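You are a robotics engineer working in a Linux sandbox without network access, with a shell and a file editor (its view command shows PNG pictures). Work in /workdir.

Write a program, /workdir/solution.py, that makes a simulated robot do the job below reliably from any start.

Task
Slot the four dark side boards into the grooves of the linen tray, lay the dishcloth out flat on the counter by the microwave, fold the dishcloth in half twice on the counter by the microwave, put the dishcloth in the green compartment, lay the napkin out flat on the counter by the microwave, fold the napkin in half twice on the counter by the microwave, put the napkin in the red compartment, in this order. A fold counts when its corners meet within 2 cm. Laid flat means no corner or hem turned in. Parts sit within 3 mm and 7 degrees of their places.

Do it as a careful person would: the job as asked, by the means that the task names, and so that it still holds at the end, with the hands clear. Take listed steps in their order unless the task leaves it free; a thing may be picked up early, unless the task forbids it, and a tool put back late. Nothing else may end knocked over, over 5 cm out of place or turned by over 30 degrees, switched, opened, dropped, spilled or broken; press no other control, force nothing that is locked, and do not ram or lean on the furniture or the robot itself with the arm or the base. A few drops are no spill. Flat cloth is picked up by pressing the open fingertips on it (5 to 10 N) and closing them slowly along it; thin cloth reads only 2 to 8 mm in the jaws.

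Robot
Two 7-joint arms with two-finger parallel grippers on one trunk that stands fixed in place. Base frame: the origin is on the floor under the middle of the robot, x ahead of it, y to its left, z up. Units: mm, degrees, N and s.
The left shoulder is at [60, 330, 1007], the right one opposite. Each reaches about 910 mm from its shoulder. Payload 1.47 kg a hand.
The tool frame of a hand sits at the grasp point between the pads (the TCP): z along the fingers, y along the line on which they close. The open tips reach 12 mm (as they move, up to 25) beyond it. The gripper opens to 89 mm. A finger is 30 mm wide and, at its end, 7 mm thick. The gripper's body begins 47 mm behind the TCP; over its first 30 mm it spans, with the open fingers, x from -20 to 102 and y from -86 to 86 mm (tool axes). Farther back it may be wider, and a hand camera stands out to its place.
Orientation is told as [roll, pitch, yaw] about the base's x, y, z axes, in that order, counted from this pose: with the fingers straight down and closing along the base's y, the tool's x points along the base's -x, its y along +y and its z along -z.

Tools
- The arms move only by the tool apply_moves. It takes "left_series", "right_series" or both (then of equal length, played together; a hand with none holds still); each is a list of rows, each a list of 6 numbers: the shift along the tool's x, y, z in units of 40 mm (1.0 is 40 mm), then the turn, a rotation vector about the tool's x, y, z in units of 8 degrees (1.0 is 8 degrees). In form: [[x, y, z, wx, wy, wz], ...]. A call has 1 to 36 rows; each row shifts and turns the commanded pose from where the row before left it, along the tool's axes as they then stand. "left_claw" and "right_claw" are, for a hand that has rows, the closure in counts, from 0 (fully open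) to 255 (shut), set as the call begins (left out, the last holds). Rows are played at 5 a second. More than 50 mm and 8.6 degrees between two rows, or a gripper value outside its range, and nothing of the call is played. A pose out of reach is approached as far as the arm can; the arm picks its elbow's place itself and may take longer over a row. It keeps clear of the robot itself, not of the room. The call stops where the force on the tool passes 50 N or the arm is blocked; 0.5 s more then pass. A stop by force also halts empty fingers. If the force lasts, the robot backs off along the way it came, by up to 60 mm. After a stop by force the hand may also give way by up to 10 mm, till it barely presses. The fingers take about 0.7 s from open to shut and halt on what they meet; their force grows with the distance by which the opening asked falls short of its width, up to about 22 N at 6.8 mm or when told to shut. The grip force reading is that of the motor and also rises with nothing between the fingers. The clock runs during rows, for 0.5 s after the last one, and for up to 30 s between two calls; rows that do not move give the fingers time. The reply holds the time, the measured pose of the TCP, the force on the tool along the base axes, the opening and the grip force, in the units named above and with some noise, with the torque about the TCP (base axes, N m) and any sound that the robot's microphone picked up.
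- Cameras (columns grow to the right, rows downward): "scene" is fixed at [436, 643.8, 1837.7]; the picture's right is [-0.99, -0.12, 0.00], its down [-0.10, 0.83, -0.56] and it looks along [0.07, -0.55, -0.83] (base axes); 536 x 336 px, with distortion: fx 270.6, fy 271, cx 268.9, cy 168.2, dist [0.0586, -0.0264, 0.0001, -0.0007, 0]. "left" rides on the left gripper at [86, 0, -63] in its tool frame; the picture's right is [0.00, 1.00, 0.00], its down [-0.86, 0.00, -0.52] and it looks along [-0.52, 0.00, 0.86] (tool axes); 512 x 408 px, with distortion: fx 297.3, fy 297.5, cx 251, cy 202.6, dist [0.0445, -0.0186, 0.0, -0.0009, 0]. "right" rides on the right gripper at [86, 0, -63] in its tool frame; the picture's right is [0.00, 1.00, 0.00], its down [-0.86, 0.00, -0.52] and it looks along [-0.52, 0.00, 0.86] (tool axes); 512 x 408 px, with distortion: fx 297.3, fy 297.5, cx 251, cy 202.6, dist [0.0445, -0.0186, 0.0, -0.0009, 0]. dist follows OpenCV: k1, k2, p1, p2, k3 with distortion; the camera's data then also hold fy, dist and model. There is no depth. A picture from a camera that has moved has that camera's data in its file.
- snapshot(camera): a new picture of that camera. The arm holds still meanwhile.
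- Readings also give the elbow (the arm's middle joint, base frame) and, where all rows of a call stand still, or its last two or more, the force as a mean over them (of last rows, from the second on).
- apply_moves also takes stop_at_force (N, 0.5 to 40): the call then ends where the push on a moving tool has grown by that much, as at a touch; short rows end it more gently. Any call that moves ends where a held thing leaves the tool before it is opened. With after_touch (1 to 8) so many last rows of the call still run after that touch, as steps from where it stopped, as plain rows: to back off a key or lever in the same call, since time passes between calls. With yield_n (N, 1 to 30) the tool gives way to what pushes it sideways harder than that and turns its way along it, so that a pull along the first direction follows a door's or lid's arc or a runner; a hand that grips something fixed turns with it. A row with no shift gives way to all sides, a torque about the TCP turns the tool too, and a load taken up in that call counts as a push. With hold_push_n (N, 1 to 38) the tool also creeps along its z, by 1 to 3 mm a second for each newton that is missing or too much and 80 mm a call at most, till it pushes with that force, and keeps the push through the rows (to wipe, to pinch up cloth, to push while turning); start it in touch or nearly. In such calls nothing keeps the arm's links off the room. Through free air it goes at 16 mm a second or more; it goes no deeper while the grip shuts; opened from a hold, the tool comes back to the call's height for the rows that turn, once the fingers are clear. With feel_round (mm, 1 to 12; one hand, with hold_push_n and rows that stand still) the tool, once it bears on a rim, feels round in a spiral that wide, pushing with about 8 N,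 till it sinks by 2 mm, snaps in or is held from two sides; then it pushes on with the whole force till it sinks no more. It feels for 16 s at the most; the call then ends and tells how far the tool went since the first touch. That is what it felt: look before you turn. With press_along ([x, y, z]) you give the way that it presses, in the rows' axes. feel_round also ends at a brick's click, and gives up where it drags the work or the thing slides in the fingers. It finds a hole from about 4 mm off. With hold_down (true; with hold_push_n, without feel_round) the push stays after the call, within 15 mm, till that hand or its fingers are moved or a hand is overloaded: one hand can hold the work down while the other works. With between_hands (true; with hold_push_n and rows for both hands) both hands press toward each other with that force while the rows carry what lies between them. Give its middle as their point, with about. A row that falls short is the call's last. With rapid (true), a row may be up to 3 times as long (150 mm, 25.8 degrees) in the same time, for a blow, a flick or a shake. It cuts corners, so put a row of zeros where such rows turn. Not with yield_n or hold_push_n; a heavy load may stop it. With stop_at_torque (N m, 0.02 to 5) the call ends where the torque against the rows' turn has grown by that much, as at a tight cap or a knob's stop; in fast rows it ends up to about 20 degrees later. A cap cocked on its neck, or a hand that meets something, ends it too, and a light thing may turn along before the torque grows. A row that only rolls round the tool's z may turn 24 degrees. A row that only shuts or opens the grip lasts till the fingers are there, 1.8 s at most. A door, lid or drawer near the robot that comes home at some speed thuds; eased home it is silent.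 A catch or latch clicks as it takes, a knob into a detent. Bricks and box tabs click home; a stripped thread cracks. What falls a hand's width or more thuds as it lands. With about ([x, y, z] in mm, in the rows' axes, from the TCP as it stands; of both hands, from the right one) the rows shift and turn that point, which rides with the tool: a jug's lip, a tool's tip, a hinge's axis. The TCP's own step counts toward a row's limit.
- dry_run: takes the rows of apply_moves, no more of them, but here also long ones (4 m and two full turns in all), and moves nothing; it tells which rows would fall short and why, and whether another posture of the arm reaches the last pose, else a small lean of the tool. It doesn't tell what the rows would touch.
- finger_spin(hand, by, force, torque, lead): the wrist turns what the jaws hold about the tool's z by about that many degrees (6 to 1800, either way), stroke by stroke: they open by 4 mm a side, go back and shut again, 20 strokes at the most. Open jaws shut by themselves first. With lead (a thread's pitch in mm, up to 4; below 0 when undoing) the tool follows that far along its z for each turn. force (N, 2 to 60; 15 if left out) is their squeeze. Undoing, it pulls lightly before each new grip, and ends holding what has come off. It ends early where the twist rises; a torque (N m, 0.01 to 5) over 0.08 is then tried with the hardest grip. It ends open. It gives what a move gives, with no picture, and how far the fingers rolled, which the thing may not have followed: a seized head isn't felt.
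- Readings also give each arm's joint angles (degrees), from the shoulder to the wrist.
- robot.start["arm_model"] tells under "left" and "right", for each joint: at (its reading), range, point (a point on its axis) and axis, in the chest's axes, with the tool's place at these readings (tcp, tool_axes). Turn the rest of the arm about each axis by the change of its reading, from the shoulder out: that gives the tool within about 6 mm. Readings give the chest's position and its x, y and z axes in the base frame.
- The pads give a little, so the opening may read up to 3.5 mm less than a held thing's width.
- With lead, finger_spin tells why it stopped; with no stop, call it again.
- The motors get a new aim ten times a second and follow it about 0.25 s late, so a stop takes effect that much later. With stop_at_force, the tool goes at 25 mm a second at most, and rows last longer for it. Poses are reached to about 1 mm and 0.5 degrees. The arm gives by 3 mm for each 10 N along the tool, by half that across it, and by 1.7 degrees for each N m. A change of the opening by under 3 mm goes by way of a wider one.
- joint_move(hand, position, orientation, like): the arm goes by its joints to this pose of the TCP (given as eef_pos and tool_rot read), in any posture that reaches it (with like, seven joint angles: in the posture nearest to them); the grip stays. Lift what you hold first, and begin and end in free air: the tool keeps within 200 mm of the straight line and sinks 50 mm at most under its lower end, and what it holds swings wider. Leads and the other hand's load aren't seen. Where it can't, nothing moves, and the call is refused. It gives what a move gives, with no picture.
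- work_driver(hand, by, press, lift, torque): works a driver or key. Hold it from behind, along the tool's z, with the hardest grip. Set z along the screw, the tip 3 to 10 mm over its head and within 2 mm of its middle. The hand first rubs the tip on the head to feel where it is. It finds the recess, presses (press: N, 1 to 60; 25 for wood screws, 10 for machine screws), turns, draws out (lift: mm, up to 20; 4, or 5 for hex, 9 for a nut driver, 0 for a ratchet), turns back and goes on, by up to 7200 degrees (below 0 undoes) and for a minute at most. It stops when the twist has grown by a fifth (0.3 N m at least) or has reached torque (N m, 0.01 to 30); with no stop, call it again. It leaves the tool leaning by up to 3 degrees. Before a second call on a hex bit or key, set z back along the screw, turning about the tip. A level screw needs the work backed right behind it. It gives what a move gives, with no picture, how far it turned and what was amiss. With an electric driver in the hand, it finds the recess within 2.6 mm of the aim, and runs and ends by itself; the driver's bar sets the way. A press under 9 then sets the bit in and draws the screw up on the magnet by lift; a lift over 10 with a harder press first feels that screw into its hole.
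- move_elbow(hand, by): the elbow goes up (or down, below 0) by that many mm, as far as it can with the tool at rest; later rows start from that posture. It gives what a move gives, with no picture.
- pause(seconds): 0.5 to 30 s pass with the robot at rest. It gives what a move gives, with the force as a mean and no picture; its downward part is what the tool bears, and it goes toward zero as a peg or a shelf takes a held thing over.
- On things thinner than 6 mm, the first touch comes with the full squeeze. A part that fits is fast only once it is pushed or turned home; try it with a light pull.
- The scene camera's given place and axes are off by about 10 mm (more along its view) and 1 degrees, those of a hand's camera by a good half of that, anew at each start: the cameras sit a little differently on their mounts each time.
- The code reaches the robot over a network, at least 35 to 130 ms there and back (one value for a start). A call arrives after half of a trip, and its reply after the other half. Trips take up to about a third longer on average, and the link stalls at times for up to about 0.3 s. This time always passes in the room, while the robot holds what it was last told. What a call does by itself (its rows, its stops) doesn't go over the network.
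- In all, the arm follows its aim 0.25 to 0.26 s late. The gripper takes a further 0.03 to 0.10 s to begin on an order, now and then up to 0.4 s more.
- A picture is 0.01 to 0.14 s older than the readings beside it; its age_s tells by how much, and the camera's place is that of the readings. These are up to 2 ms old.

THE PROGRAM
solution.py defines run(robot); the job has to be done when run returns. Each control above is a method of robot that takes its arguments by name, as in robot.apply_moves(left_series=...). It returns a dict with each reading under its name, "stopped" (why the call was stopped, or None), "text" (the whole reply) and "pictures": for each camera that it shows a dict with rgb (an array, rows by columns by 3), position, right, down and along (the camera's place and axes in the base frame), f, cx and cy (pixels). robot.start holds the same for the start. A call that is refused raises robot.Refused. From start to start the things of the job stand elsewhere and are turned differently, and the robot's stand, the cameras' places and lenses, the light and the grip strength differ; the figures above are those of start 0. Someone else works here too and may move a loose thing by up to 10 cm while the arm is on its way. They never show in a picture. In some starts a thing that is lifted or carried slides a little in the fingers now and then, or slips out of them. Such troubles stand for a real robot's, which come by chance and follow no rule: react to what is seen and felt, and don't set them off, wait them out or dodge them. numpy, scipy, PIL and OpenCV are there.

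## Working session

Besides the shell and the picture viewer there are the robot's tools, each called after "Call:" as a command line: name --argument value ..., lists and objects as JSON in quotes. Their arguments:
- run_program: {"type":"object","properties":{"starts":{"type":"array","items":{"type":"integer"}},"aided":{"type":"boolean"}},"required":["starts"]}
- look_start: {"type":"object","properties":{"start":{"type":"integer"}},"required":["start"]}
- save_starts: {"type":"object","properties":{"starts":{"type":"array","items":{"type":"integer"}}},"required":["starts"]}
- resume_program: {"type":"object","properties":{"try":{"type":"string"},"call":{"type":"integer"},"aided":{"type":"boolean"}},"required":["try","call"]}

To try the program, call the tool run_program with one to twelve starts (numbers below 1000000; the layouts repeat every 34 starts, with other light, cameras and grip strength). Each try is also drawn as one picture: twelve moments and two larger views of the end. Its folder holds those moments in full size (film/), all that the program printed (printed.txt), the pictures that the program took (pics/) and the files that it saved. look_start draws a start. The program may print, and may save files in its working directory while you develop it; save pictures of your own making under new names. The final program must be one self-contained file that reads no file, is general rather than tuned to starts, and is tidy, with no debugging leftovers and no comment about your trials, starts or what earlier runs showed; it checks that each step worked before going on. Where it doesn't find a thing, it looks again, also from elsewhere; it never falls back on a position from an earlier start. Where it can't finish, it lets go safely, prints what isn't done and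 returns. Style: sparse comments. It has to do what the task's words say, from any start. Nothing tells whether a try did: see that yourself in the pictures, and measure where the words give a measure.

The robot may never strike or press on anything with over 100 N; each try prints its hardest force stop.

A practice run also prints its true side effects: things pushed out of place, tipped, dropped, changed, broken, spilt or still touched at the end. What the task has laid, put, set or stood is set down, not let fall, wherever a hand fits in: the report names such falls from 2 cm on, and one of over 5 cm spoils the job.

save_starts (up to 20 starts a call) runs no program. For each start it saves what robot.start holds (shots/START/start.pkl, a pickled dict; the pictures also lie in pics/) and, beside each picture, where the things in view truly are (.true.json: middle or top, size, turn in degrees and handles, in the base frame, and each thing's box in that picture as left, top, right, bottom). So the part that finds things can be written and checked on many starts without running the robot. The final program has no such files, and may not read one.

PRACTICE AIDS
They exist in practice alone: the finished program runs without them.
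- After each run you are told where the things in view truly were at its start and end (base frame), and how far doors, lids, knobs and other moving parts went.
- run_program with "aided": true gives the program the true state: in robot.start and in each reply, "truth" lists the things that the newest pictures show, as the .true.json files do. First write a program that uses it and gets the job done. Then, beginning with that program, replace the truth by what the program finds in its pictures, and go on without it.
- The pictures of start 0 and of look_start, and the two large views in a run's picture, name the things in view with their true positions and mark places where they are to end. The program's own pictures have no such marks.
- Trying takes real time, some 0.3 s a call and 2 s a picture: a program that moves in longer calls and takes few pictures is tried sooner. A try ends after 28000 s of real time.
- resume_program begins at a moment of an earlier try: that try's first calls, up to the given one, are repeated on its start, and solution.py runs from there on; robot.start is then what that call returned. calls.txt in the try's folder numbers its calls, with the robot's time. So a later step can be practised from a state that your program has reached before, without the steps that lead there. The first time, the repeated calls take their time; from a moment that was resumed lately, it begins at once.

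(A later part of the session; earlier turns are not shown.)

View /workdir/dev/v.png

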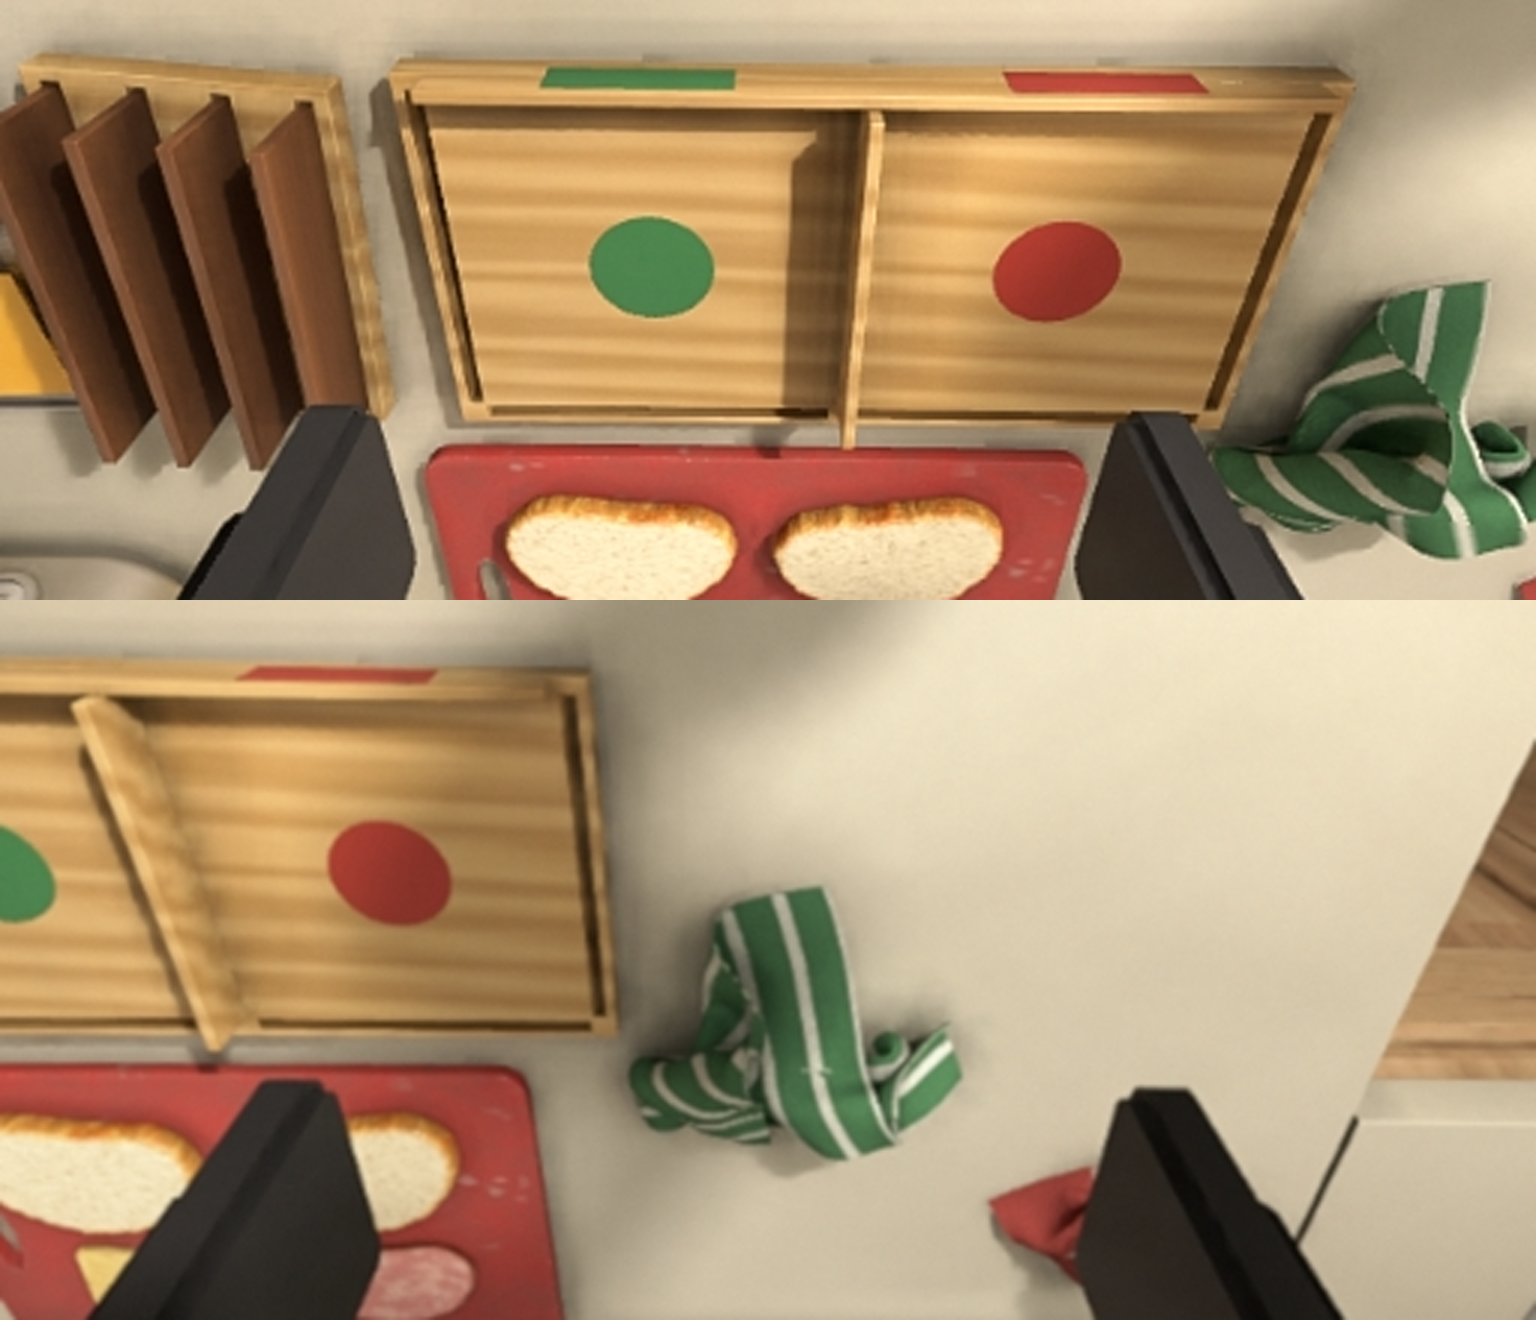

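```bash
cd /workdir; cat > dev/base0.py <<'E'
import time
import numpy as np
import cv2
from scipy.spatial.transform import Rotation as Rot

DOWN = np.diag([-1.0, 1.0, -1.0])
def orient(roll=0,pitch=0,yaw=0):
    return Rot.from_euler('xyz',[roll,pitch,yaw],degrees=True).as_matrix()@DOWN

class Bot:
    def __init__(s,robot):
        s.r=robot; s.last=robot.start
    def pose(s,h):
        return np.array(s.last[h+'_eef_pos'],float), orient(*s.last[h+'_tool_rot'])
    def rows(s,h,wps,step=40,turn=8):
        p,R=s.pose(h); out=[]
        for q,Q in wps:
            q=np.array(q,float)
            rv=Rot.from_matrix(R.T@Q).as_rotvec()
            n=max(1,int(np.ceil(max(np.linalg.norm(q-p)/step,np.degrees(np.linalg.norm(rv))/turn))))
            dR=Rot.from_rotvec(rv/n).as_matrix()
            for i in range(n):
                out.append(list(R.T@(q-p)/n/40)+list(np.degrees(rv)/n/8)); R=R@dR
            p=q
        return [[float(x) for x in r] for r in out]
    def go(s,h,wps,step=40,turn=8,claw=None,**kw):
        rows=s.rows(h,wps,step,turn)
        for i in range(0,len(rows),36):
            a={h+'_series':rows[i:i+36]}
            if claw is not None:a[h+'_claw']=int(claw)
            s.last=s.r.apply_moves(**a,**kw)
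            if s.last['stopped']:
                print('stopped',s.last['stopped']);break
        return s.last
    def still(s,h,n,claw=None,**kw):
        a={h+'_series':[[0]*6]*n}
        if claw is not None:a[h+'_claw']=int(claw)
        s.last=s.r.apply_moves(**a,**kw)
        if s.last['stopped']: print('stopped',s.last['stopped'])
        return s.last
    def snap(s,c):
        s.shot=s.r.snapshot(camera=c)
        return s.shot['pictures'][c]
    def say(s,h,tag=''):
        l=s.last
        print(tag,'t',l['clock'],l[h+'_eef_pos'],l[h+'_tool_rot'],'F',l[h+'_force'],'M',l[h+'_moment'],'w',l[h+'_grip_width'],l[h+'_gripper_force'],'q',l[h+'_joint angles'])
E
cat dev/base0.py > solution.py; cat >> solution.py <<'E'
def run(robot):
    b=Bot(robot)
    t=time.time()
    r=b.go('right',[([500,-240,1060],orient())])
    print(r['text']); print(r.keys(), r['pictures'].keys(), time.time()-t)
    b.snap('right'); print(b.shot['text'],b.shot.keys(), time.time()-t)
    r=b.go('right',[([540,-300,1020],orient(yaw=90))]); b.say('right'); b.snap('right')
    r=b.go('right',[([640,-150,1020],orient(yaw=0))]); b.say('right'); b.snap('right')
    r=b.go('right',[([560,-440,1080],orient(yaw=0))]); b.say('right'); b.snap('right')
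    print(time.time()-t)
    d=robot.dry_run(right_series=[[-10,0,0,0,0,0],[0,10,0,0,0,0]]); print(d)
    r=b.go('left',[([640,150,1080],orient(pitch=20))]); b.say('left'); b.snap('left')
    r=b.go('left',[([720,390,1080],orient(pitch=0))]); b.say('left'); b.snap('left')
    r=b.go('left',[([600,280,1300],orient(pitch=20))]); b.say('left'); b.snap('left')
    for c in [64,128,192,230,255]:
        b.still('left',1,claw=c); b.say('left',c)
    b.snap('left')
    print(time.time()-t)
E
```

```text
(no output)
```

Call:
run_program --starts '[0]' --aided true

```text
start 0: the program ran to its end; ended at 20 s after 21 calls; force stops 0; side effects: none; picture: runs/003_start0/film.png
truly, at the start (base frame, mm): side board middle [509.0, -393.0, 942.0], turned -4.0 degrees; side board middle [506.0, -427.0, 942.0], turned -4.0 degrees; side board middle [504.0, -461.0, 942.0], turned -4.0 degrees; side board middle [501.0, -495.0, 942.0], turned -4.0 degrees; dishcloth middle [631.0, 150.0, 929.0], its own corners [[591.0, 243.0, 929.0], [699.0, 179.0, 911.0], [693.0, 146.0, 920.0], [516.0, 171.0, 911.0]], 26% lying open; counter by the microwave top [630.0, 250.0, 910.0], turned -90.0 degrees; green compartment top [502.0, -242.0, 926.0], turned -90.0 degrees; napkin middle [775.0, 393.0, 933.0], its own corners [[786.0, 369.0, 911.0], [751.0, 288.0, 913.0], [796.0, 324.0, 911.0], [776.0, 477.0, 911.0]], 20% lying open; red compartment top [502.0, -48.0, 926.0], turned -90.0 degrees; linen tray middle [505.0, -145.0, 933.0], turned -90.0 degrees; slotted rack middle [505.0, -444.0, 918.0], turned -94.0 degrees
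truly, at the end (base frame, mm): side board middle [509.0, -393.0, 942.0], turned -5.0 degrees; side board middle [508.0, -423.0, 942.0], turned -5.0 degrees; side board middle [504.0, -461.0, 942.0], turned -5.0 degrees; side board middle [501.0, -495.0, 942.0], turned -5.0 degrees; dishcloth middle [631.0, 150.0, 929.0], its own corners [[591.0, 243.0, 929.0], [699.0, 179.0, 911.0], [693.0, 146.0, 920.0], [516.0, 171.0, 911.0]], 26% lying open; counter by the microwave top [630.0, 250.0, 910.0], turned -90.0 degrees; green compartment top [502.0, -242.0, 926.0], turned -90.0 degrees; napkin middle [775.0, 393.0, 933.0], its own corners [[786.0, 369.0, 911.0], [751.0, 288.0, 913.0], [796.0, 324.0, 911.0], [776.0, 477.0, 911.0]], 20% lying open; red compartment top [502.0, -48.0, 926.0], turned -90.0 degrees; slotted rack middle [505.0, -444.0, 918.0], turned -95.0 degrees; cheddar strip middle [553.0, -572.0, 920.0], turned 2.0 degrees; cheddar strip middle [457.0, -572.0, 920.0], turned -2.0 degrees; microwave door middle [918.0, 296.0, 1052.0], turned to 0.0 degrees (shut 0.0, open 100.0); high heat spatula middle [800.0, -455.0, 926.0], turned 177.0 degrees; ham strip middle [553.0, -644.0, 921.0], turned 2.0 degrees; bread slice middle [712.0, -269.0, 928.0]
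truly, parts that move: middle cabinet drawer slides from 0 (shut) to 475 (open) mm: 0 at the start, 0 to 0 on the way, 0 at the end; microwave door turns from 0 (shut) to 100 (open) degrees: 0 at the start, 0 to 0 on the way, 0 at the end
op_z': 988.0, 'own_corners': [[786.0, 369.0, 911.0], [751.0, 288.0, 913.0], [796.0, 324.0, 911.0], [776.0, 477.0, 911.0]], 'lies_open': 0.2}, {'name': 'red compartment', 'top': [502.0, -48.0, 926.0], 'size': [186.0, 184.0], 'yaw': -90.0}, {'name': 'slotted rack', 'centre': [505.0, -444.0, 918.0], 'size': [124.0, 196.0, 16.0], 'yaw': -95.0, 'tilt': 0, 'foot_top_z': [910.0, 926.0]}, {'name': 'cheddar strip', 'centre': [553.0, -572.0, 920.0], 'size': [78.0, 48.0, 3.0], 'yaw': 2.0, 'tilt': 0, 'foot_top_z': [919.0, 922.0]}, {'name': 'cheddar strip', 'centre': [457.0, -572.0, 920.0], 'size': [78.0, 48.0, 3.0], 'yaw': -2.0, 'tilt': 0, 'foot_top_z': [919.0, 922.0]}, {'name': 'high heat spatula', 'centre': [800.0, -455.0, 926.0], 'size': [310.0, 74.0, 33.0], 'yaw': 177.0, 'tilt': 0, 'foot_top_z': [908.0, 944.0]}, {'name': 'ham strip', 'centre': [553.0, -644.0, 921.0], 'size': [78.0, 48.0, 5.0], 'yaw': 2.0, 'tilt': 0, 'foot_top_z': [919.0, 924.0]}, {'name': 'bread slice', 'centre': [712.0, -269.0, 928.0], 'corners': [[745.0, -226.0, 928.0], [687.0, -209.0, 932.0], [676.0, -325.0, 931.0], [736.0, -320.0, 928.0]], 'top_z': 936.0}, {'name': 'ham strip', 'centre': [457.0, -644.0, 921.0], 'size': [78.0, 48.0, 5.0], 'yaw': -2.0, 'tilt': 0, 'foot_top_z': [919.0, 924.0]}], 'pictures': {}}
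 t 12.2 [571.9, 145.8, 1121.6] [-0.1, 15.1, 0.1] F [-0.8, 0.4, -0.5] M [0.02, 0.03, -0.03] w 88.7 0.0 q [19.8, 47.0, -13.2, 19.3, 15.7, 128.6, -162.1]
 t 14.2 [669.2, 307.7, 1093.0] [-0.1, 4.6, 0.0] F [-0.4, -0.4, 1.0] M [0.0, 0.01, 0.02] w 88.7 0.0 q [-0.2, 47.6, 8.5, 24.7, -6.2, 112.5, -176.4]
 t 15.0 [668.4, 307.3, 1094.1] [0.0, 4.6, -0.1] F [0.6, 0.8, 0.4] M [-0.03, 0.0, 0.0] w 88.7 0.1 q [-0.2, 47.2, 8.5, 25.2, -6.2, 112.4, -176.3]
64 t 16.0 [668.4, 307.3, 1094.0] [0.0, 4.6, -0.1] F [0.1, -0.7, 0.6] M [0.02, 0.0, 0.04] w 66.4 0.0 q [-0.1, 47.2, 8.5, 25.2, -6.2, 112.4, -176.3]
128 t 16.9 [668.4, 307.3, 1094.0] [0.0, 4.6, -0.1] F [0.0, -0.1, -0.3] M [0.0, -0.06, 0.02] w 44.2 0.1 q [-0.1, 47.2, 8.5, 25.2, -6.2, 112.4, -176.3]
192 t 17.9 [668.4, 307.3, 1094.0] [0.0, 4.6, -0.1] F [0.2, 1.2, -0.1] M [-0.02, 0.01, 0.01] w 22.2 0.1 q [-0.1, 47.2, 8.5, 25.2, -6.2, 112.4, -176.3]
230 t 18.8 [668.4, 307.3, 1094.0] [0.0, 4.6, -0.1] F [0.5, -0.8, -0.3] M [-0.01, 0.02, -0.03] w 8.3 0.1 q [-0.1, 47.2, 8.5, 25.2, -6.2, 112.4, -176.3]
255 t 19.8 [668.4, 307.3, 1094.0] [0.0, 4.6, -0.1] F [-0.5, 0.7, -0.4] M [-0.02, 0.0, 0.01] w 0.0 18.0 q [-0.1, 47.2, 8.5, 25.2, -6.2, 112.4, -176.3]
26.168788194656372
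```

```bash
cd /workdir; ls -R runs/003_start0 | head -60; cut -c1-900 runs/003_start0/printed.txt | head -70; cat runs/003_start0/calls.txt | cut -c1-200 | head -8
```

```text
runs/003_start0:
calls.txt
film
film.png
pics
printed.txt
solution.py

runs/003_start0/film:
00_0s.png
01_0s.png
02_7s.png
03_7s.png
04_7s.png
05_12s.png
06_12s.png
07_18s.png
08_18s.png
09_18s.png
10_20s.png
11_20s.png

runs/003_start0/pics:
000_left.json
000_left.png
000_right.json
000_right.png
000_scene.json
000_scene.png
002_right.json
002_right.png
004_right.json
004_right.png
007_right.json
007_right.png
009_right.json
009_right.png
013_left.json
013_left.png
015_left.json
015_left.png
017_left.json
017_left.png
024_left.json
024_left.png
clock: 1.9
left_eef_pos: [369.5, 129.6, 1252.0]
left_tool_rot: [0.0, 0.0, 0.0]
left_force: [-0.2, 0.2, 0.2]
left_moment: [-0.03, -0.01, -0.01]
left_grip_width: 88.7
left_gripper_force: 0.1
left_joint angles: [45.6, -10.4, -10.2, 79.4, -2.0, 110.8, -145.2]
left_elbow: [65.1, 337.4, 1306.6]
right_eef_pos: [500.5, -241.6, 1060.6]
right_tool_rot: [-0.1, 0.1, 0.0]
right_force: [0.5, -0.3, -0.2]
right_moment: [-0.04, 0.0, 0.0]
right_grip_width: 88.8
right_gripper_force: 0.0
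right_joint angles: [65.0, -9.3, -49.5, 107.8, -7.2, 78.5, -162.7]
right_elbow: [90.4, -359.5, 1304.0]
right joints allow a turn about the tool's z of: [340.0, -50.0]
chest position: [0.0, 0.2, 1007.1]
chest axes: [[1.0, 0.0, 0.0], [0.0, 1.0, -0.0001], [0.0, 0.0001, 1.0]]
dict_keys(['stopped', 'text', 'clock', 'left_eef_pos', 'left_tool_rot', 'left_force', 'left_moment', 'left_grip_width', 'left_gripper_force', 'left_joint angles', 'left_elbow', 'right_eef_pos', 'right_tool_rot', 'right_force', 'right_moment', 'right_grip_width', 'right_gripper_force', 'right_joint angles', 'right_elbow', "right joints allow a turn about the tool's z of", 'chest position', 'chest axes', 'truth', 'pictures']) dict_keys([]) 1.6324539184570312
taken dict_keys(['stopped', 'text', 'taken', 'truth', 'pictures']) 2.6049232482910156
 t 4.9 [524.7, -275.6, 1036.1] [0.0, -0.1, 54.9] F [0.2, -0.3, 0.6] M [0.01, 0.01, 0.03] w 88.8 0.0 q [137.6, -92.9, -43.7, 100.4, -83.4, 135.9, -175.4]
 t 7.0 [639.8, -150.4, 1020.9] [0.0, -0.1, 0.0] F [0.3, 0.2, 0.4] M [-0.03, 0.01, 0.0] w 88.8 0.0 q [162.1, -81.3, -56.2, 66.5, -95.7, 124.3, -130.5]
 t 10.0 [560.2, -438.7, 1079.8] [0.0, -0.1, -0.1] F [0.2, 0.3, -1.0] M [0.02, 0.01, 0.02] w 88.8 0.2 q [127.1, -85.0, -42.1, 83.5, -89.9, 138.1, -147.0]
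13.086786985397339
{'stopped': None, 'text': 'right hand would fall short: row 1, 2 (row 1: joint 7 at its end (1 is at the shoulder); short by 271.0 mm and 0.0 degrees; no clear posture reaches the last pose from here)', 'right hand would fall short': 'row 1, 2 (row 1: joint 7 at its end (1 is at the shoulder); short by 271.0 mm and 0.0 degrees; no clear posture reaches the last pose from here)', 'truth': [{'name': 'side board', 'centre': [509.0, -393.0, 942.0], 'size': [180.0, 6.0, 54.0], 'yaw': -5.0, 'tilt': 0, 'foot_top_z': [915.0, 969.0]}, {'name': 'side board', 'centre': [508.0, -423.0, 942.0], 'size': [180.0, 6.0, 54.0], 'yaw': -5.0, 'tilt': 10, 'foot_top_z': [915.0, 969.0]}, {'name': 'side board', 'centre': [504.0, -461.0, 942.0], 'size': [180.0, 6.0, 54.0], 'yaw': -5.0, 'tilt': 0, 'foot_top_z': [915.0, 969.0]}, {'name': 'side board', 'centre': [501.0, -495.0, 942.0], 'size': [180.0, 6.0, 54.0], 'y
 t 12.2 [571.9, 145.8, 1121.6] [-0.1, 15.1, 0.1] F [-0.8, 0.4, -0.5] M [0.02, 0.03, -0.03] w 88.7 0.0 q [19.8, 47.0, -13.2, 19.3, 15.7, 128.6, -162.1]
 t 14.2 [669.2, 307.7, 1093.0] [-0.1, 4.6, 0.0] F [-0.4, -0.4, 1.0] M [0.0, 0.01, 0.02] w 88.7 0.0 q [-0.2, 47.6, 8.5, 24.7, -6.2, 112.5, -176.4]
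 t 15.0 [668.4, 307.3, 1094.1] [0.0, 4.6, -0.1] F [0.6, 0.8, 0.4] M [-0.03, 0.0, 0.0] w 88.7 0.1 q [-0.2, 47.2, 8.5, 25.2, -6.2, 112.4, -176.3]
64 t 16.0 [668.4, 307.3, 1094.0] [0.0, 4.6, -0.1] F [0.1, -0.7, 0.6] M [0.02, 0.0, 0.04] w 66.4 0.0 q [-0.1, 47.2, 8.5, 25.2, -6.2, 112.4, -176.3]
128 t 16.9 [668.4, 307.3, 1094.0] [0.0, 4.6, -0.1] F [0.0, -0.1, -0.3] M [0.0, -0.06, 0.02] w 44.2 0.1 q [-0.1, 47.2, 8.5, 25.2, -6.2, 112.4, -176.3]
192 t 17.9 [668.4, 307.3, 1094.0] [0.0, 4.6, -0.1] F [0.2, 1.2, -0.1] M [-0.02, 0.01, 0.01] w 22.2 0.1 q [-0.1, 47.2, 8.5, 25.2, -6.2, 112.4, -176.3]
230 t 18.8 [668.4, 307.3, 1094.0] [0.0, 4.6, -0.1] F [0.5, -0.8, -0.3] M [-0.01, 0.02, -0.03] w 8.3 0.1 q [-0.1, 47.2, 8.5, 25.2, -6.2, 112.4, -176.3]
255 t 19.8 [668.4, 307.3, 1094.0] [0.0, 4.6, -0.1] F [-0.5, 0.7, -0.4] M [-0.02, 0.0, 0.01] w 0.0 18.0 q [-0.1, 47.2, 8.5, 25.2, -6.2, 112.4, -176.3]
26.168788194656372
1 1.9 s apply_moves
2 1.9 s snapshot
3 4.9 s apply_moves
4 4.9 s snapshot
5 7.0 s apply_moves
6 7.1 s snapshot
7 10.0 s apply_moves
8 10.0 s snapshot
```

View /workdir/runs/003_start0/film.png

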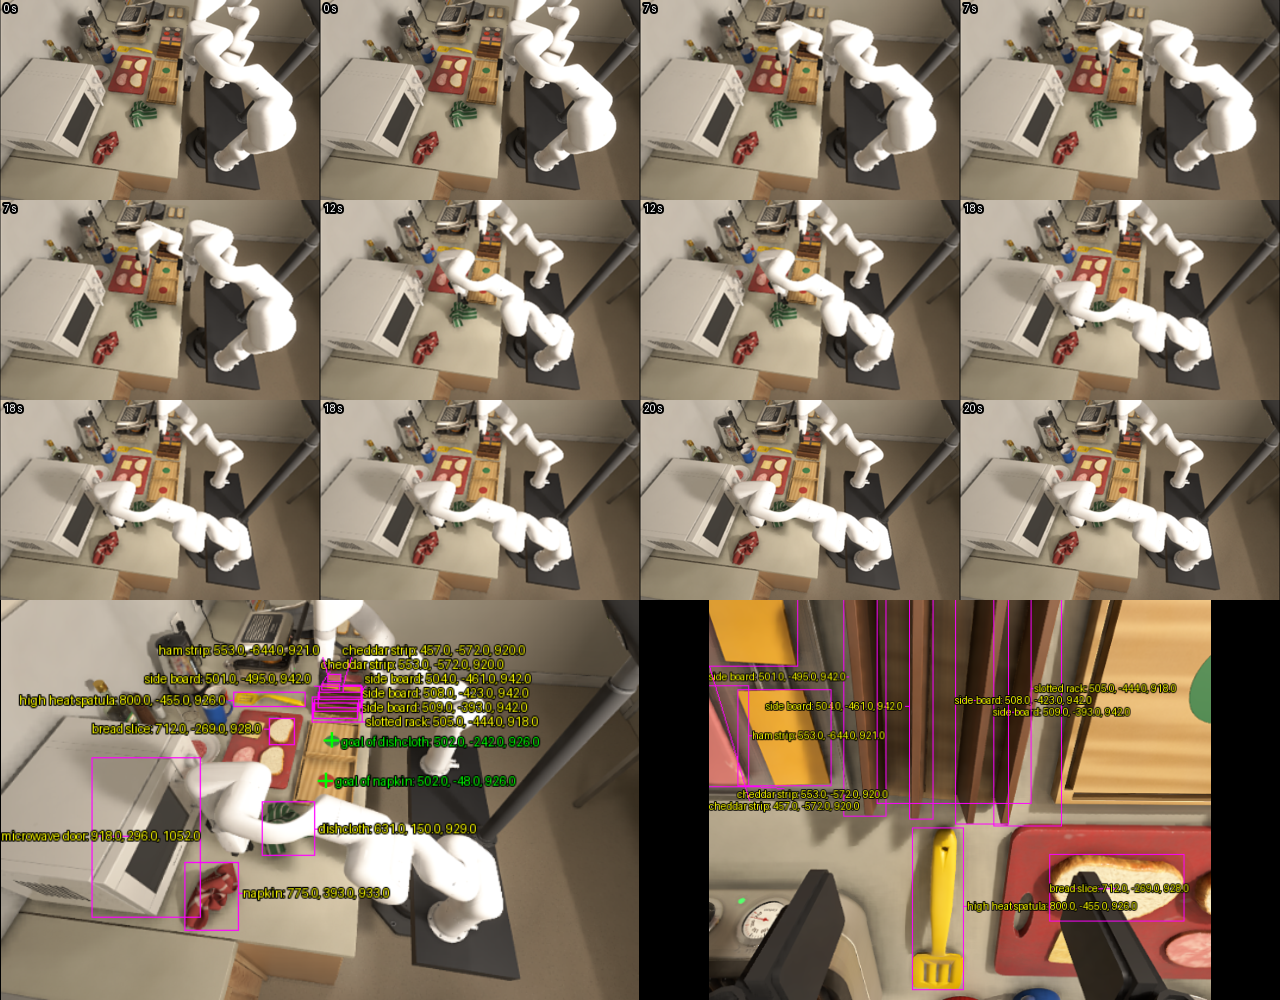

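```bash
cd /workdir; cat > dev/mont.py <<'E'
import sys,cv2,numpy as np,glob,os
# mont.py cols scale files...
cols=int(sys.argv[1]); sc=float(sys.argv[2]); fs=sys.argv[3:]
ims=[]
for f in fs:
    a=cv2.imread(f); a=cv2.resize(a,None,fx=sc,fy=sc,interpolation=cv2.INTER_CUBIC if sc>1 else cv2.INTER_AREA)
    cv2.putText(a,os.path.basename(f)[:-4],(4,14),0,0.5,(0,0,0),3);cv2.putText(a,os.path.basename(f)[:-4],(4,14),0,0.5,(0,255,255),1)
    ims.append(a)
H=max(a.shape[0] for a in ims);W=max(a.shape[1] for a in ims)
rows=(len(ims)+cols-1)//cols
m=np.zeros((rows*H,cols*W,3),np.uint8)
for i,a in enumerate(ims): m[i//cols*H:i//cols*H+a.shape[0],i%cols*W:i%cols*W+a.shape[1]]=a
cv2.imwrite('/workdir/dev/v.png',m)
E
python3 dev/mont.py 3 1 runs/003_start0/pics/{002,004,007,009}_right.png runs/003_start0/pics/{013,024}_left.png
```

```text
(no output)
```

View /workdir/dev/v.png

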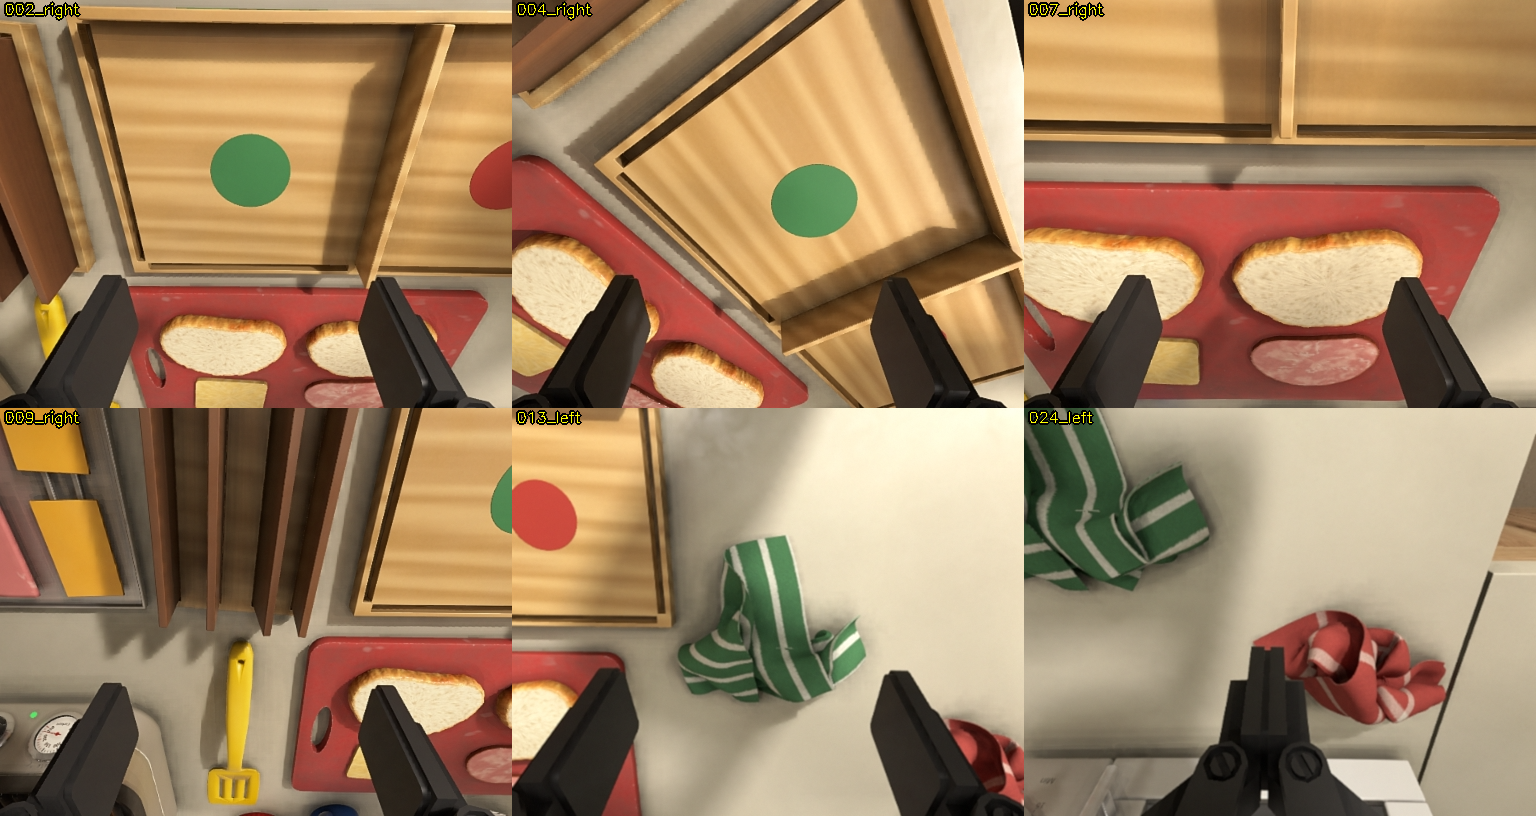

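```bash
cd /workdir; cat > dev/lib.py <<'E'
import json,pickle,numpy as np,cv2
from scipy.spatial.transform import Rotation as Rot
def load(path):
    path=path.replace('.png','')
    d=json.load(open(path+'.json'))
    for k in ['position','right','down','along','dist']: d[k]=np.array(d[k],float)
    d['rgb']=cv2.imread(path+'.png')[...,::-1].copy()
    return d
def proj(p,X):
    R=np.array([p['right'],p['down'],p['along']])
    c=(np.asarray(X,float)-p['position'])@R.T
    z=np.maximum(c[...,2],1e-3)
    x=c[...,0]/z;y=c[...,1]/z;r=x*x+y*y
    k1,k2,p1,p2,k3=p['dist']
    rr=np.minimum(r,2.0)
    g=1+k1*rr+k2*rr*rr+k3*rr**3
    u=x*g+2*p1*x*y+p2*(r+2*x*x);v=y*g+p1*(r+2*y*y)+2*p2*x*y
    o=np.stack([u*p['f']+p['cx'],v*p['fy']+p['cy']],-1)
    o[r>3]=-1e4
    return o
def ortho(p,z,x0,x1,y0,y1,res=1.0,grid=50):
    xs=np.arange(x0,x1,res);ys=np.arange(y0,y1,res)
    X,Y=np.meshgrid(xs,ys,indexing='ij')
    uv=proj(p,np.stack([X,Y,np.full_like(X,z)],-1)).astype(np.float32)
    o=cv2.remap(p['rgb'],uv[...,0],uv[...,1],cv2.INTER_CUBIC)
    if grid:
        for x in range(int(np.ceil(x0/grid))*grid,int(x1),grid):
            r=int((x-x0)/res);o[r,::6]=(0,0,255);cv2.putText(o,str(x),(0,r-2),0,0.35,(0,0,255),1)
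        for y in range(int(np.ceil(y0/grid))*grid,int(y1),grid):
            c=int((y-y0)/res);o[::6,c]=(0,0,255);cv2.putText(o,str(y),(c+2,10),0,0.35,(0,0,255),1)
    return o
def save(a,f='/workdir/dev/v.png'): cv2.imwrite(f,a[...,::-1] if a.ndim==3 else a)
E
cd dev; python3 - <<'E'
from lib import *
a=[ortho(load(f'../shots/{s}/pics/000_{c}'),910,300,1000,-100,650) for s,c in [(0,'left'),(0,'scene'),(9,'scene'),(1,'scene')]]
save(np.vstack([np.hstack(a[:2]),np.hstack(a[2:])]))
E
```

```text
(no output)
```

View /workdir/dev/v.png

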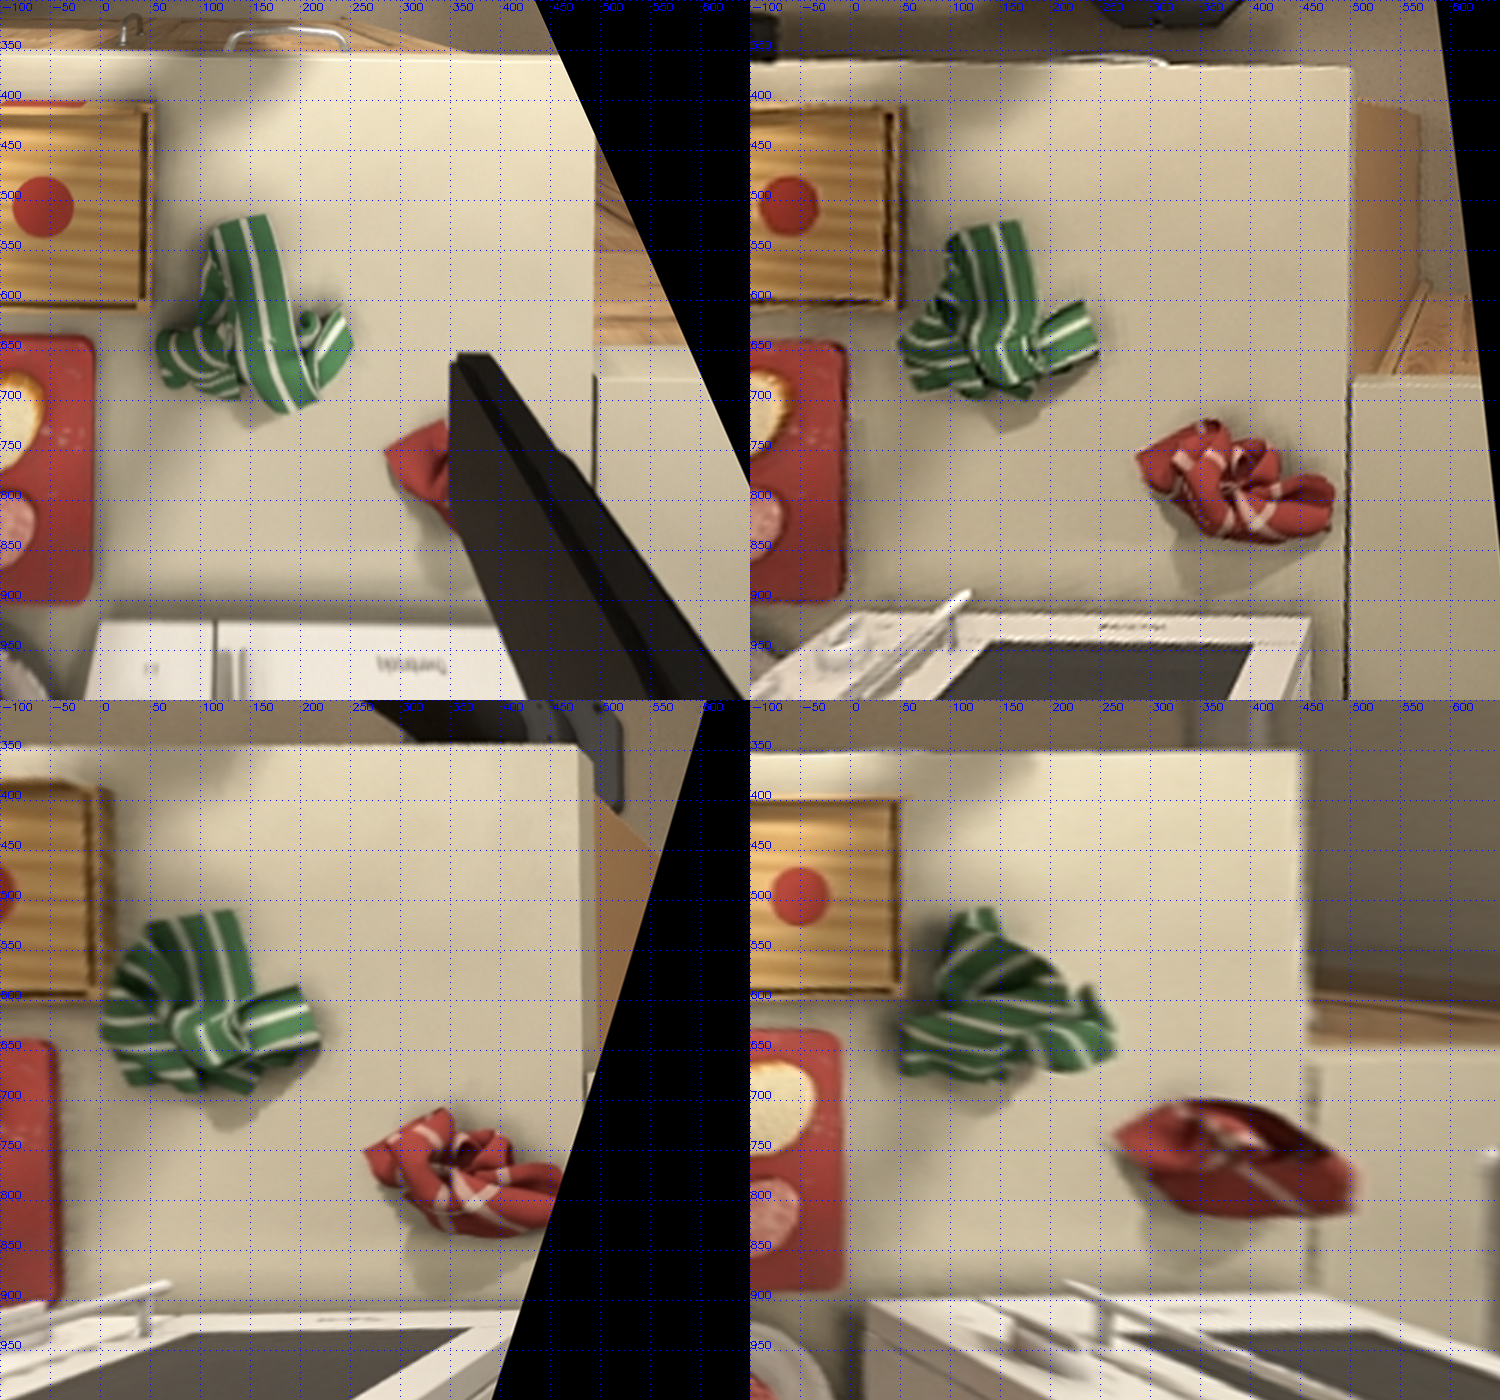

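```bash
cd /workdir; cat >> dev/base0.py <<'E'
    def truth(s,name):
        for r in (s.last,getattr(s,'shot',{})):
            for t in r.get('truth',[]):
                if t['name']==name: return t
    def cloth(s,name,tag=''):
        t=s.truth(name)
        if t: print(tag,name,t['own_corners'],'c',t['centre'],'open',t['lies_open'],'top',t['top_z'])
        else: print(tag,name,'not in truth')
        return t
def claw(w): return int(np.clip(round(255*(1-w/88.7)),0,255))
E
cat dev/base0.py > solution.py; cat >> solution.py <<'E'
def run(robot):
    b=Bot(robot)
    t=time.time()
    h='left'
    R=orient(yaw=-10)
    b.go(h,[([450,300,950],R)],claw=claw(36)); b.say(h)
    b.go(h,[([450,300,915],R)],step=3,stop_at_force=4); b.say(h,'touch36')
    b.go(h,[([450,300,950],R)]);b.still(h,1,claw=255)
    b.go(h,[([450,300,915],R)],step=3,stop_at_force=4); b.say(h,'touch0')
    b.go(h,[([450,300,1020],R),([534,152,1020],R),([534,152,950],R)],claw=claw(36)); b.say(h)
    b.snap(h)
    b.go(h,[([534,152,915],R)],step=3,stop_at_force=4); b.say(h,'touch')
    for w in [27,18,9,0]:
        b.still(h,2,claw=claw(w),hold_push_n=7); b.say(h,w)
    print(b.last['text'][-300:])
    b.snap(h); b.cloth('dishcloth'); print(time.time()-t)
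    b.go(h,[([534,152,1000],R)],step=15); b.say(h); b.snap(h); b.cloth('dishcloth')
    b.go(h,[([534,200,1150],orient(pitch=-30)),([534,250,1380],orient(pitch=-70))],step=25); b.say(h); b.snap('scene');b.snap(h); b.cloth('dishcloth')
    print(time.time()-t)
    b.go('right',[([450,-100,1150],orient(pitch=-60,yaw=60))]); b.say('right'); b.snap('right'); b.cloth('dishcloth')
    print(time.time()-t)
E
```

```text
(no output)
```

Call:
run_program --starts '[0]' --aided true

```text
start 0: the program ran to its end; ended at 33 s after 20 calls; force stops 0; side effects: ln dishcloth is still touched; picture: runs/004_start0/film.png
truly, at the start (base frame, mm): side board middle [509.0, -393.0, 942.0], turned -4.0 degrees; side board middle [506.0, -427.0, 942.0], turned -4.0 degrees; side board middle [504.0, -461.0, 942.0], turned -4.0 degrees; side board middle [501.0, -495.0, 942.0], turned -4.0 degrees; dishcloth middle [631.0, 150.0, 929.0], its own corners [[591.0, 243.0, 929.0], [699.0, 179.0, 911.0], [693.0, 146.0, 920.0], [516.0, 171.0, 911.0]], 26% lying open; counter by the microwave top [630.0, 250.0, 910.0], turned -90.0 degrees; green compartment top [502.0, -242.0, 926.0], turned -90.0 degrees; napkin middle [775.0, 393.0, 933.0], its own corners [[786.0, 369.0, 911.0], [751.0, 288.0, 913.0], [796.0, 324.0, 911.0], [776.0, 477.0, 911.0]], 20% lying open; red compartment top [502.0, -48.0, 926.0], turned -90.0 degrees; linen tray middle [505.0, -145.0, 933.0], turned -90.0 degrees; slotted rack middle [505.0, -444.0, 918.0], turned -94.0 degrees
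truly, at the end (base frame, mm): side board middle [509.0, -393.0, 942.0], turned -4.0 degrees; side board middle [506.0, -427.0, 942.0], turned -4.0 degrees; side board middle [504.0, -461.0, 942.0], turned -4.0 degrees; side board middle [501.0, -495.0, 942.0], turned -4.0 degrees; dishcloth middle [572.0, 251.0, 1255.0], its own corners [[528.0, 239.0, 1200.0], [622.0, 260.0, 1083.0], [615.0, 244.0, 1185.0], [556.0, 271.0, 1361.0]], 15% lying open; counter by the microwave top [630.0, 250.0, 910.0], turned -90.0 degrees; napkin middle [775.0, 393.0, 933.0], its own corners [[786.0, 369.0, 911.0], [751.0, 288.0, 913.0], [796.0, 324.0, 911.0], [776.0, 477.0, 911.0]], 20% lying open; linen tray middle [505.0, -145.0, 933.0], turned -90.0 degrees; bread slice middle [710.0, -113.0, 928.0]; bread slice middle [712.0, -269.0, 928.0]; plastic board middle [770.0, -190.0, 915.0], turned -90.0 degrees; slotted rack middle [505.0, -444.0, 918.0], turned -94.0 degrees; ham slice middle [821.0, -111.0, 923.0]
truly, parts that move: left cabinet drawer slides from 0 (shut) to 475 (open) mm: 0 at the start, 0 to 0 on the way, 0 at the end; microwave timer dial turns from 0 (shut) to 300 (open) degrees: 0 at the start, 0 to 0 on the way, 0 at the end; microwave power dial turns from 0 (shut) to 180 (open) degrees: 180 at the start, 180 to 180 on the way, 180 at the end
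, 57.9, -175.6]
 t 12.4 [534.0, 151.4, 951.8] [0.0, -0.2, -10.2] F [0.5, -0.2, 0.7] M [0.01, -0.03, 0.01] w 35.8 0.2 q [48.9, 8.8, -29.8, 110.2, 4.9, 62.0, -173.1]
stopped stopped in row 8 (left hand): the force on the tool changed by as much as was asked; the commanded pose now lies on the row's line, as far along as the tool got
touch t 14.6 [534.6, 152.2, 936.4] [0.0, -0.2, -10.2] F [0.3, -0.3, 0.7] M [0.03, -0.01, 0.02] w 35.8 0.3 q [48.3, 9.7, -29.3, 111.8, 5.4, 59.7, -173.6]
27 t 15.9 [534.5, 151.9, 936.6] [-0.1, -0.5, -10.2] F [0.2, 0.3, 6.6] M [0.02, 0.0, -0.02] w 27.2 1.0 q [48.3, 9.5, -29.3, 112.0, 5.4, 59.3, -173.5]
18 t 17.1 [535.0, 152.3, 936.8] [-0.3, -0.3, -10.1] F [-1.6, 0.1, 7.8] M [0.05, 0.0, 0.02] w 17.7 0.7 q [48.1, 9.7, -29.2, 111.8, 5.7, 59.6, -173.8]
9 t 18.2 [534.9, 151.0, 936.6] [0.1, -0.5, -10.2] F [-0.7, -0.6, 7.4] M [0.03, 0.05, 0.03] w 8.1 0.9 q [48.3, 9.6, -29.1, 111.8, 5.3, 59.4, -173.4]
0 t 24.0 [534.6, 151.5, 936.4] [-0.2, -0.3, -10.2] F [-0.4, 0.0, 6.5] M [-0.01, -0.02, 0.03] w 2.2 12.5 q [47.9, 9.6, -28.9, 111.8, 5.6, 59.5, -173.7]

right_gripper_force: 0.1
right_joint angles: [65.8, -29.8, -24.5, 101.2, -12.4, 105.9, -139.2]
right_elbow: [37.9, -434.2, 1288.2]
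left joints allow a turn about the tool's z of: [0.0, -360.0]
chest position: [-0.1, 0.1, 1007.1]
chest axes: [[1.0, 0.0, 0.0001], [0.0, 1.0, 0.0], [-0.0001, 0.0, 1.0]]
 dishcloth [[593.0, 231.0, 911.0], [699.0, 179.0, 911.0], [691.0, 146.0, 920.0], [515.0, 159.0, 911.0]] c [628.0, 151.0, 927.0] open 0.24 top 972.0
65.99004530906677
 t 25.6 [533.2, 152.2, 995.7] [0.1, 0.3, -9.8] F [-0.7, -0.6, -0.4] M [-0.02, 0.03, -0.02] w 2.2 12.2 q [47.4, 6.9, -28.3, 104.8, 3.4, 69.5, -171.7]
 dishcloth [[593.0, 233.0, 912.0], [698.0, 176.0, 911.0], [684.0, 144.0, 919.0], [527.0, 175.0, 962.0]] c [625.0, 150.0, 938.0] open 0.24 top 1006.0
 t 29.6 [533.9, 249.7, 1380.5] [0.7, -69.9, -0.6] F [0.4, 1.0, -0.4] M [0.01, 0.05, 0.02] w 2.2 12.0 q [37.4, -32.8, -15.9, 112.6, -45.8, 36.7, -140.8]
 dishcloth [[531.0, 249.0, 1199.0], [623.0, 263.0, 1083.0], [614.0, 246.0, 1185.0], [558.0, 271.0, 1361.0]] c [573.0, 254.0, 1256.0] open 0.15 top 1408.0
100.08421802520752
 t 32.6 [450.0, -100.6, 1150.3] [-0.2, -60.1, 60.3] F [-0.1, -0.3, -0.2] M [0.0, 0.05, 0.04] w 88.8 0.0 q [94.8, -72.1, -55.4, 140.9, -56.8, 35.9, -174.5]
 dishcloth [[528.0, 239.0, 1200.0], [622.0, 260.0, 1083.0], [615.0, 244.0, 1185.0], [556.0, 271.0, 1361.0]] c [572.0, 251.0, 1255.0] open 0.15 top 1408.0
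115.4909200668335
```

```bash
cd /workdir; head -8 runs/004_start0/printed.txt; ls runs/004_start0/pics/*.png;  python3 dev/mont.py 3 1 $(ls runs/004_start0/pics/*.png | tail -n +4)
```

```text
 t 3.1 [451.2, 299.7, 951.0] [0.0, 0.0, -9.8] F [-0.3, 0.3, 0.3] M [-0.03, 0.02, -0.02] w 36.0 0.1 q [45.0, -17.5, -37.8, 133.8, -12.2, 60.7, -175.3]
stopped stopped in row 8 (left hand): the force on the tool changed by as much as was asked; the commanded pose now lies on the row's line, as far along as the tool got
touch36 t 5.2 [450.7, 300.0, 934.5] [0.0, 0.0, -10.3] F [0.1, 0.3, 1.2] M [-0.01, -0.01, 0.0] w 36.0 0.1 q [45.0, -16.3, -38.5, 135.7, -11.9, 57.8, -176.2]
stopped stopped in row 8 (left hand): the force on the tool changed by as much as was asked; the commanded pose now lies on the row's line, as far along as the tool got
touch0 t 9.9 [449.0, 299.8, 934.3] [0.0, 0.1, -9.8] F [0.2, 0.3, -1.0] M [0.02, 0.01, 0.02] w 0.1 17.2 q [44.7, -16.5, -38.2, 135.9, -12.0, 57.9, -175.6]
 t 12.4 [534.0, 151.4, 951.8] [0.0, -0.2, -10.2] F [0.5, -0.2, 0.7] M [0.01, -0.03, 0.01] w 35.8 0.2 q [48.9, 8.8, -29.8, 110.2, 4.9, 62.0, -173.1]
stopped stopped in row 8 (left hand): the force on the tool changed by as much as was asked; the commanded pose now lies on the row's line, as far along as the tool got
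touch t 14.6 [534.6, 152.2, 936.4] [0.0, -0.2, -10.2] F [0.3, -0.3, 0.7] M [0.03, -0.01, 0.02] w 35.8 0.3 q [48.3, 9.7, -29.3, 111.8, 5.4, 59.7, -173.6]
runs/004_start0/pics/000_left.png
runs/004_start0/pics/000_right.png
runs/004_start0/pics/000_scene.png
runs/004_start0/pics/009_left.png
runs/004_start0/pics/017_left.png
runs/004_start0/pics/019_left.png
runs/004_start0/pics/022_scene.png
runs/004_start0/pics/023_left.png
runs/004_start0/pics/025_right.png
```

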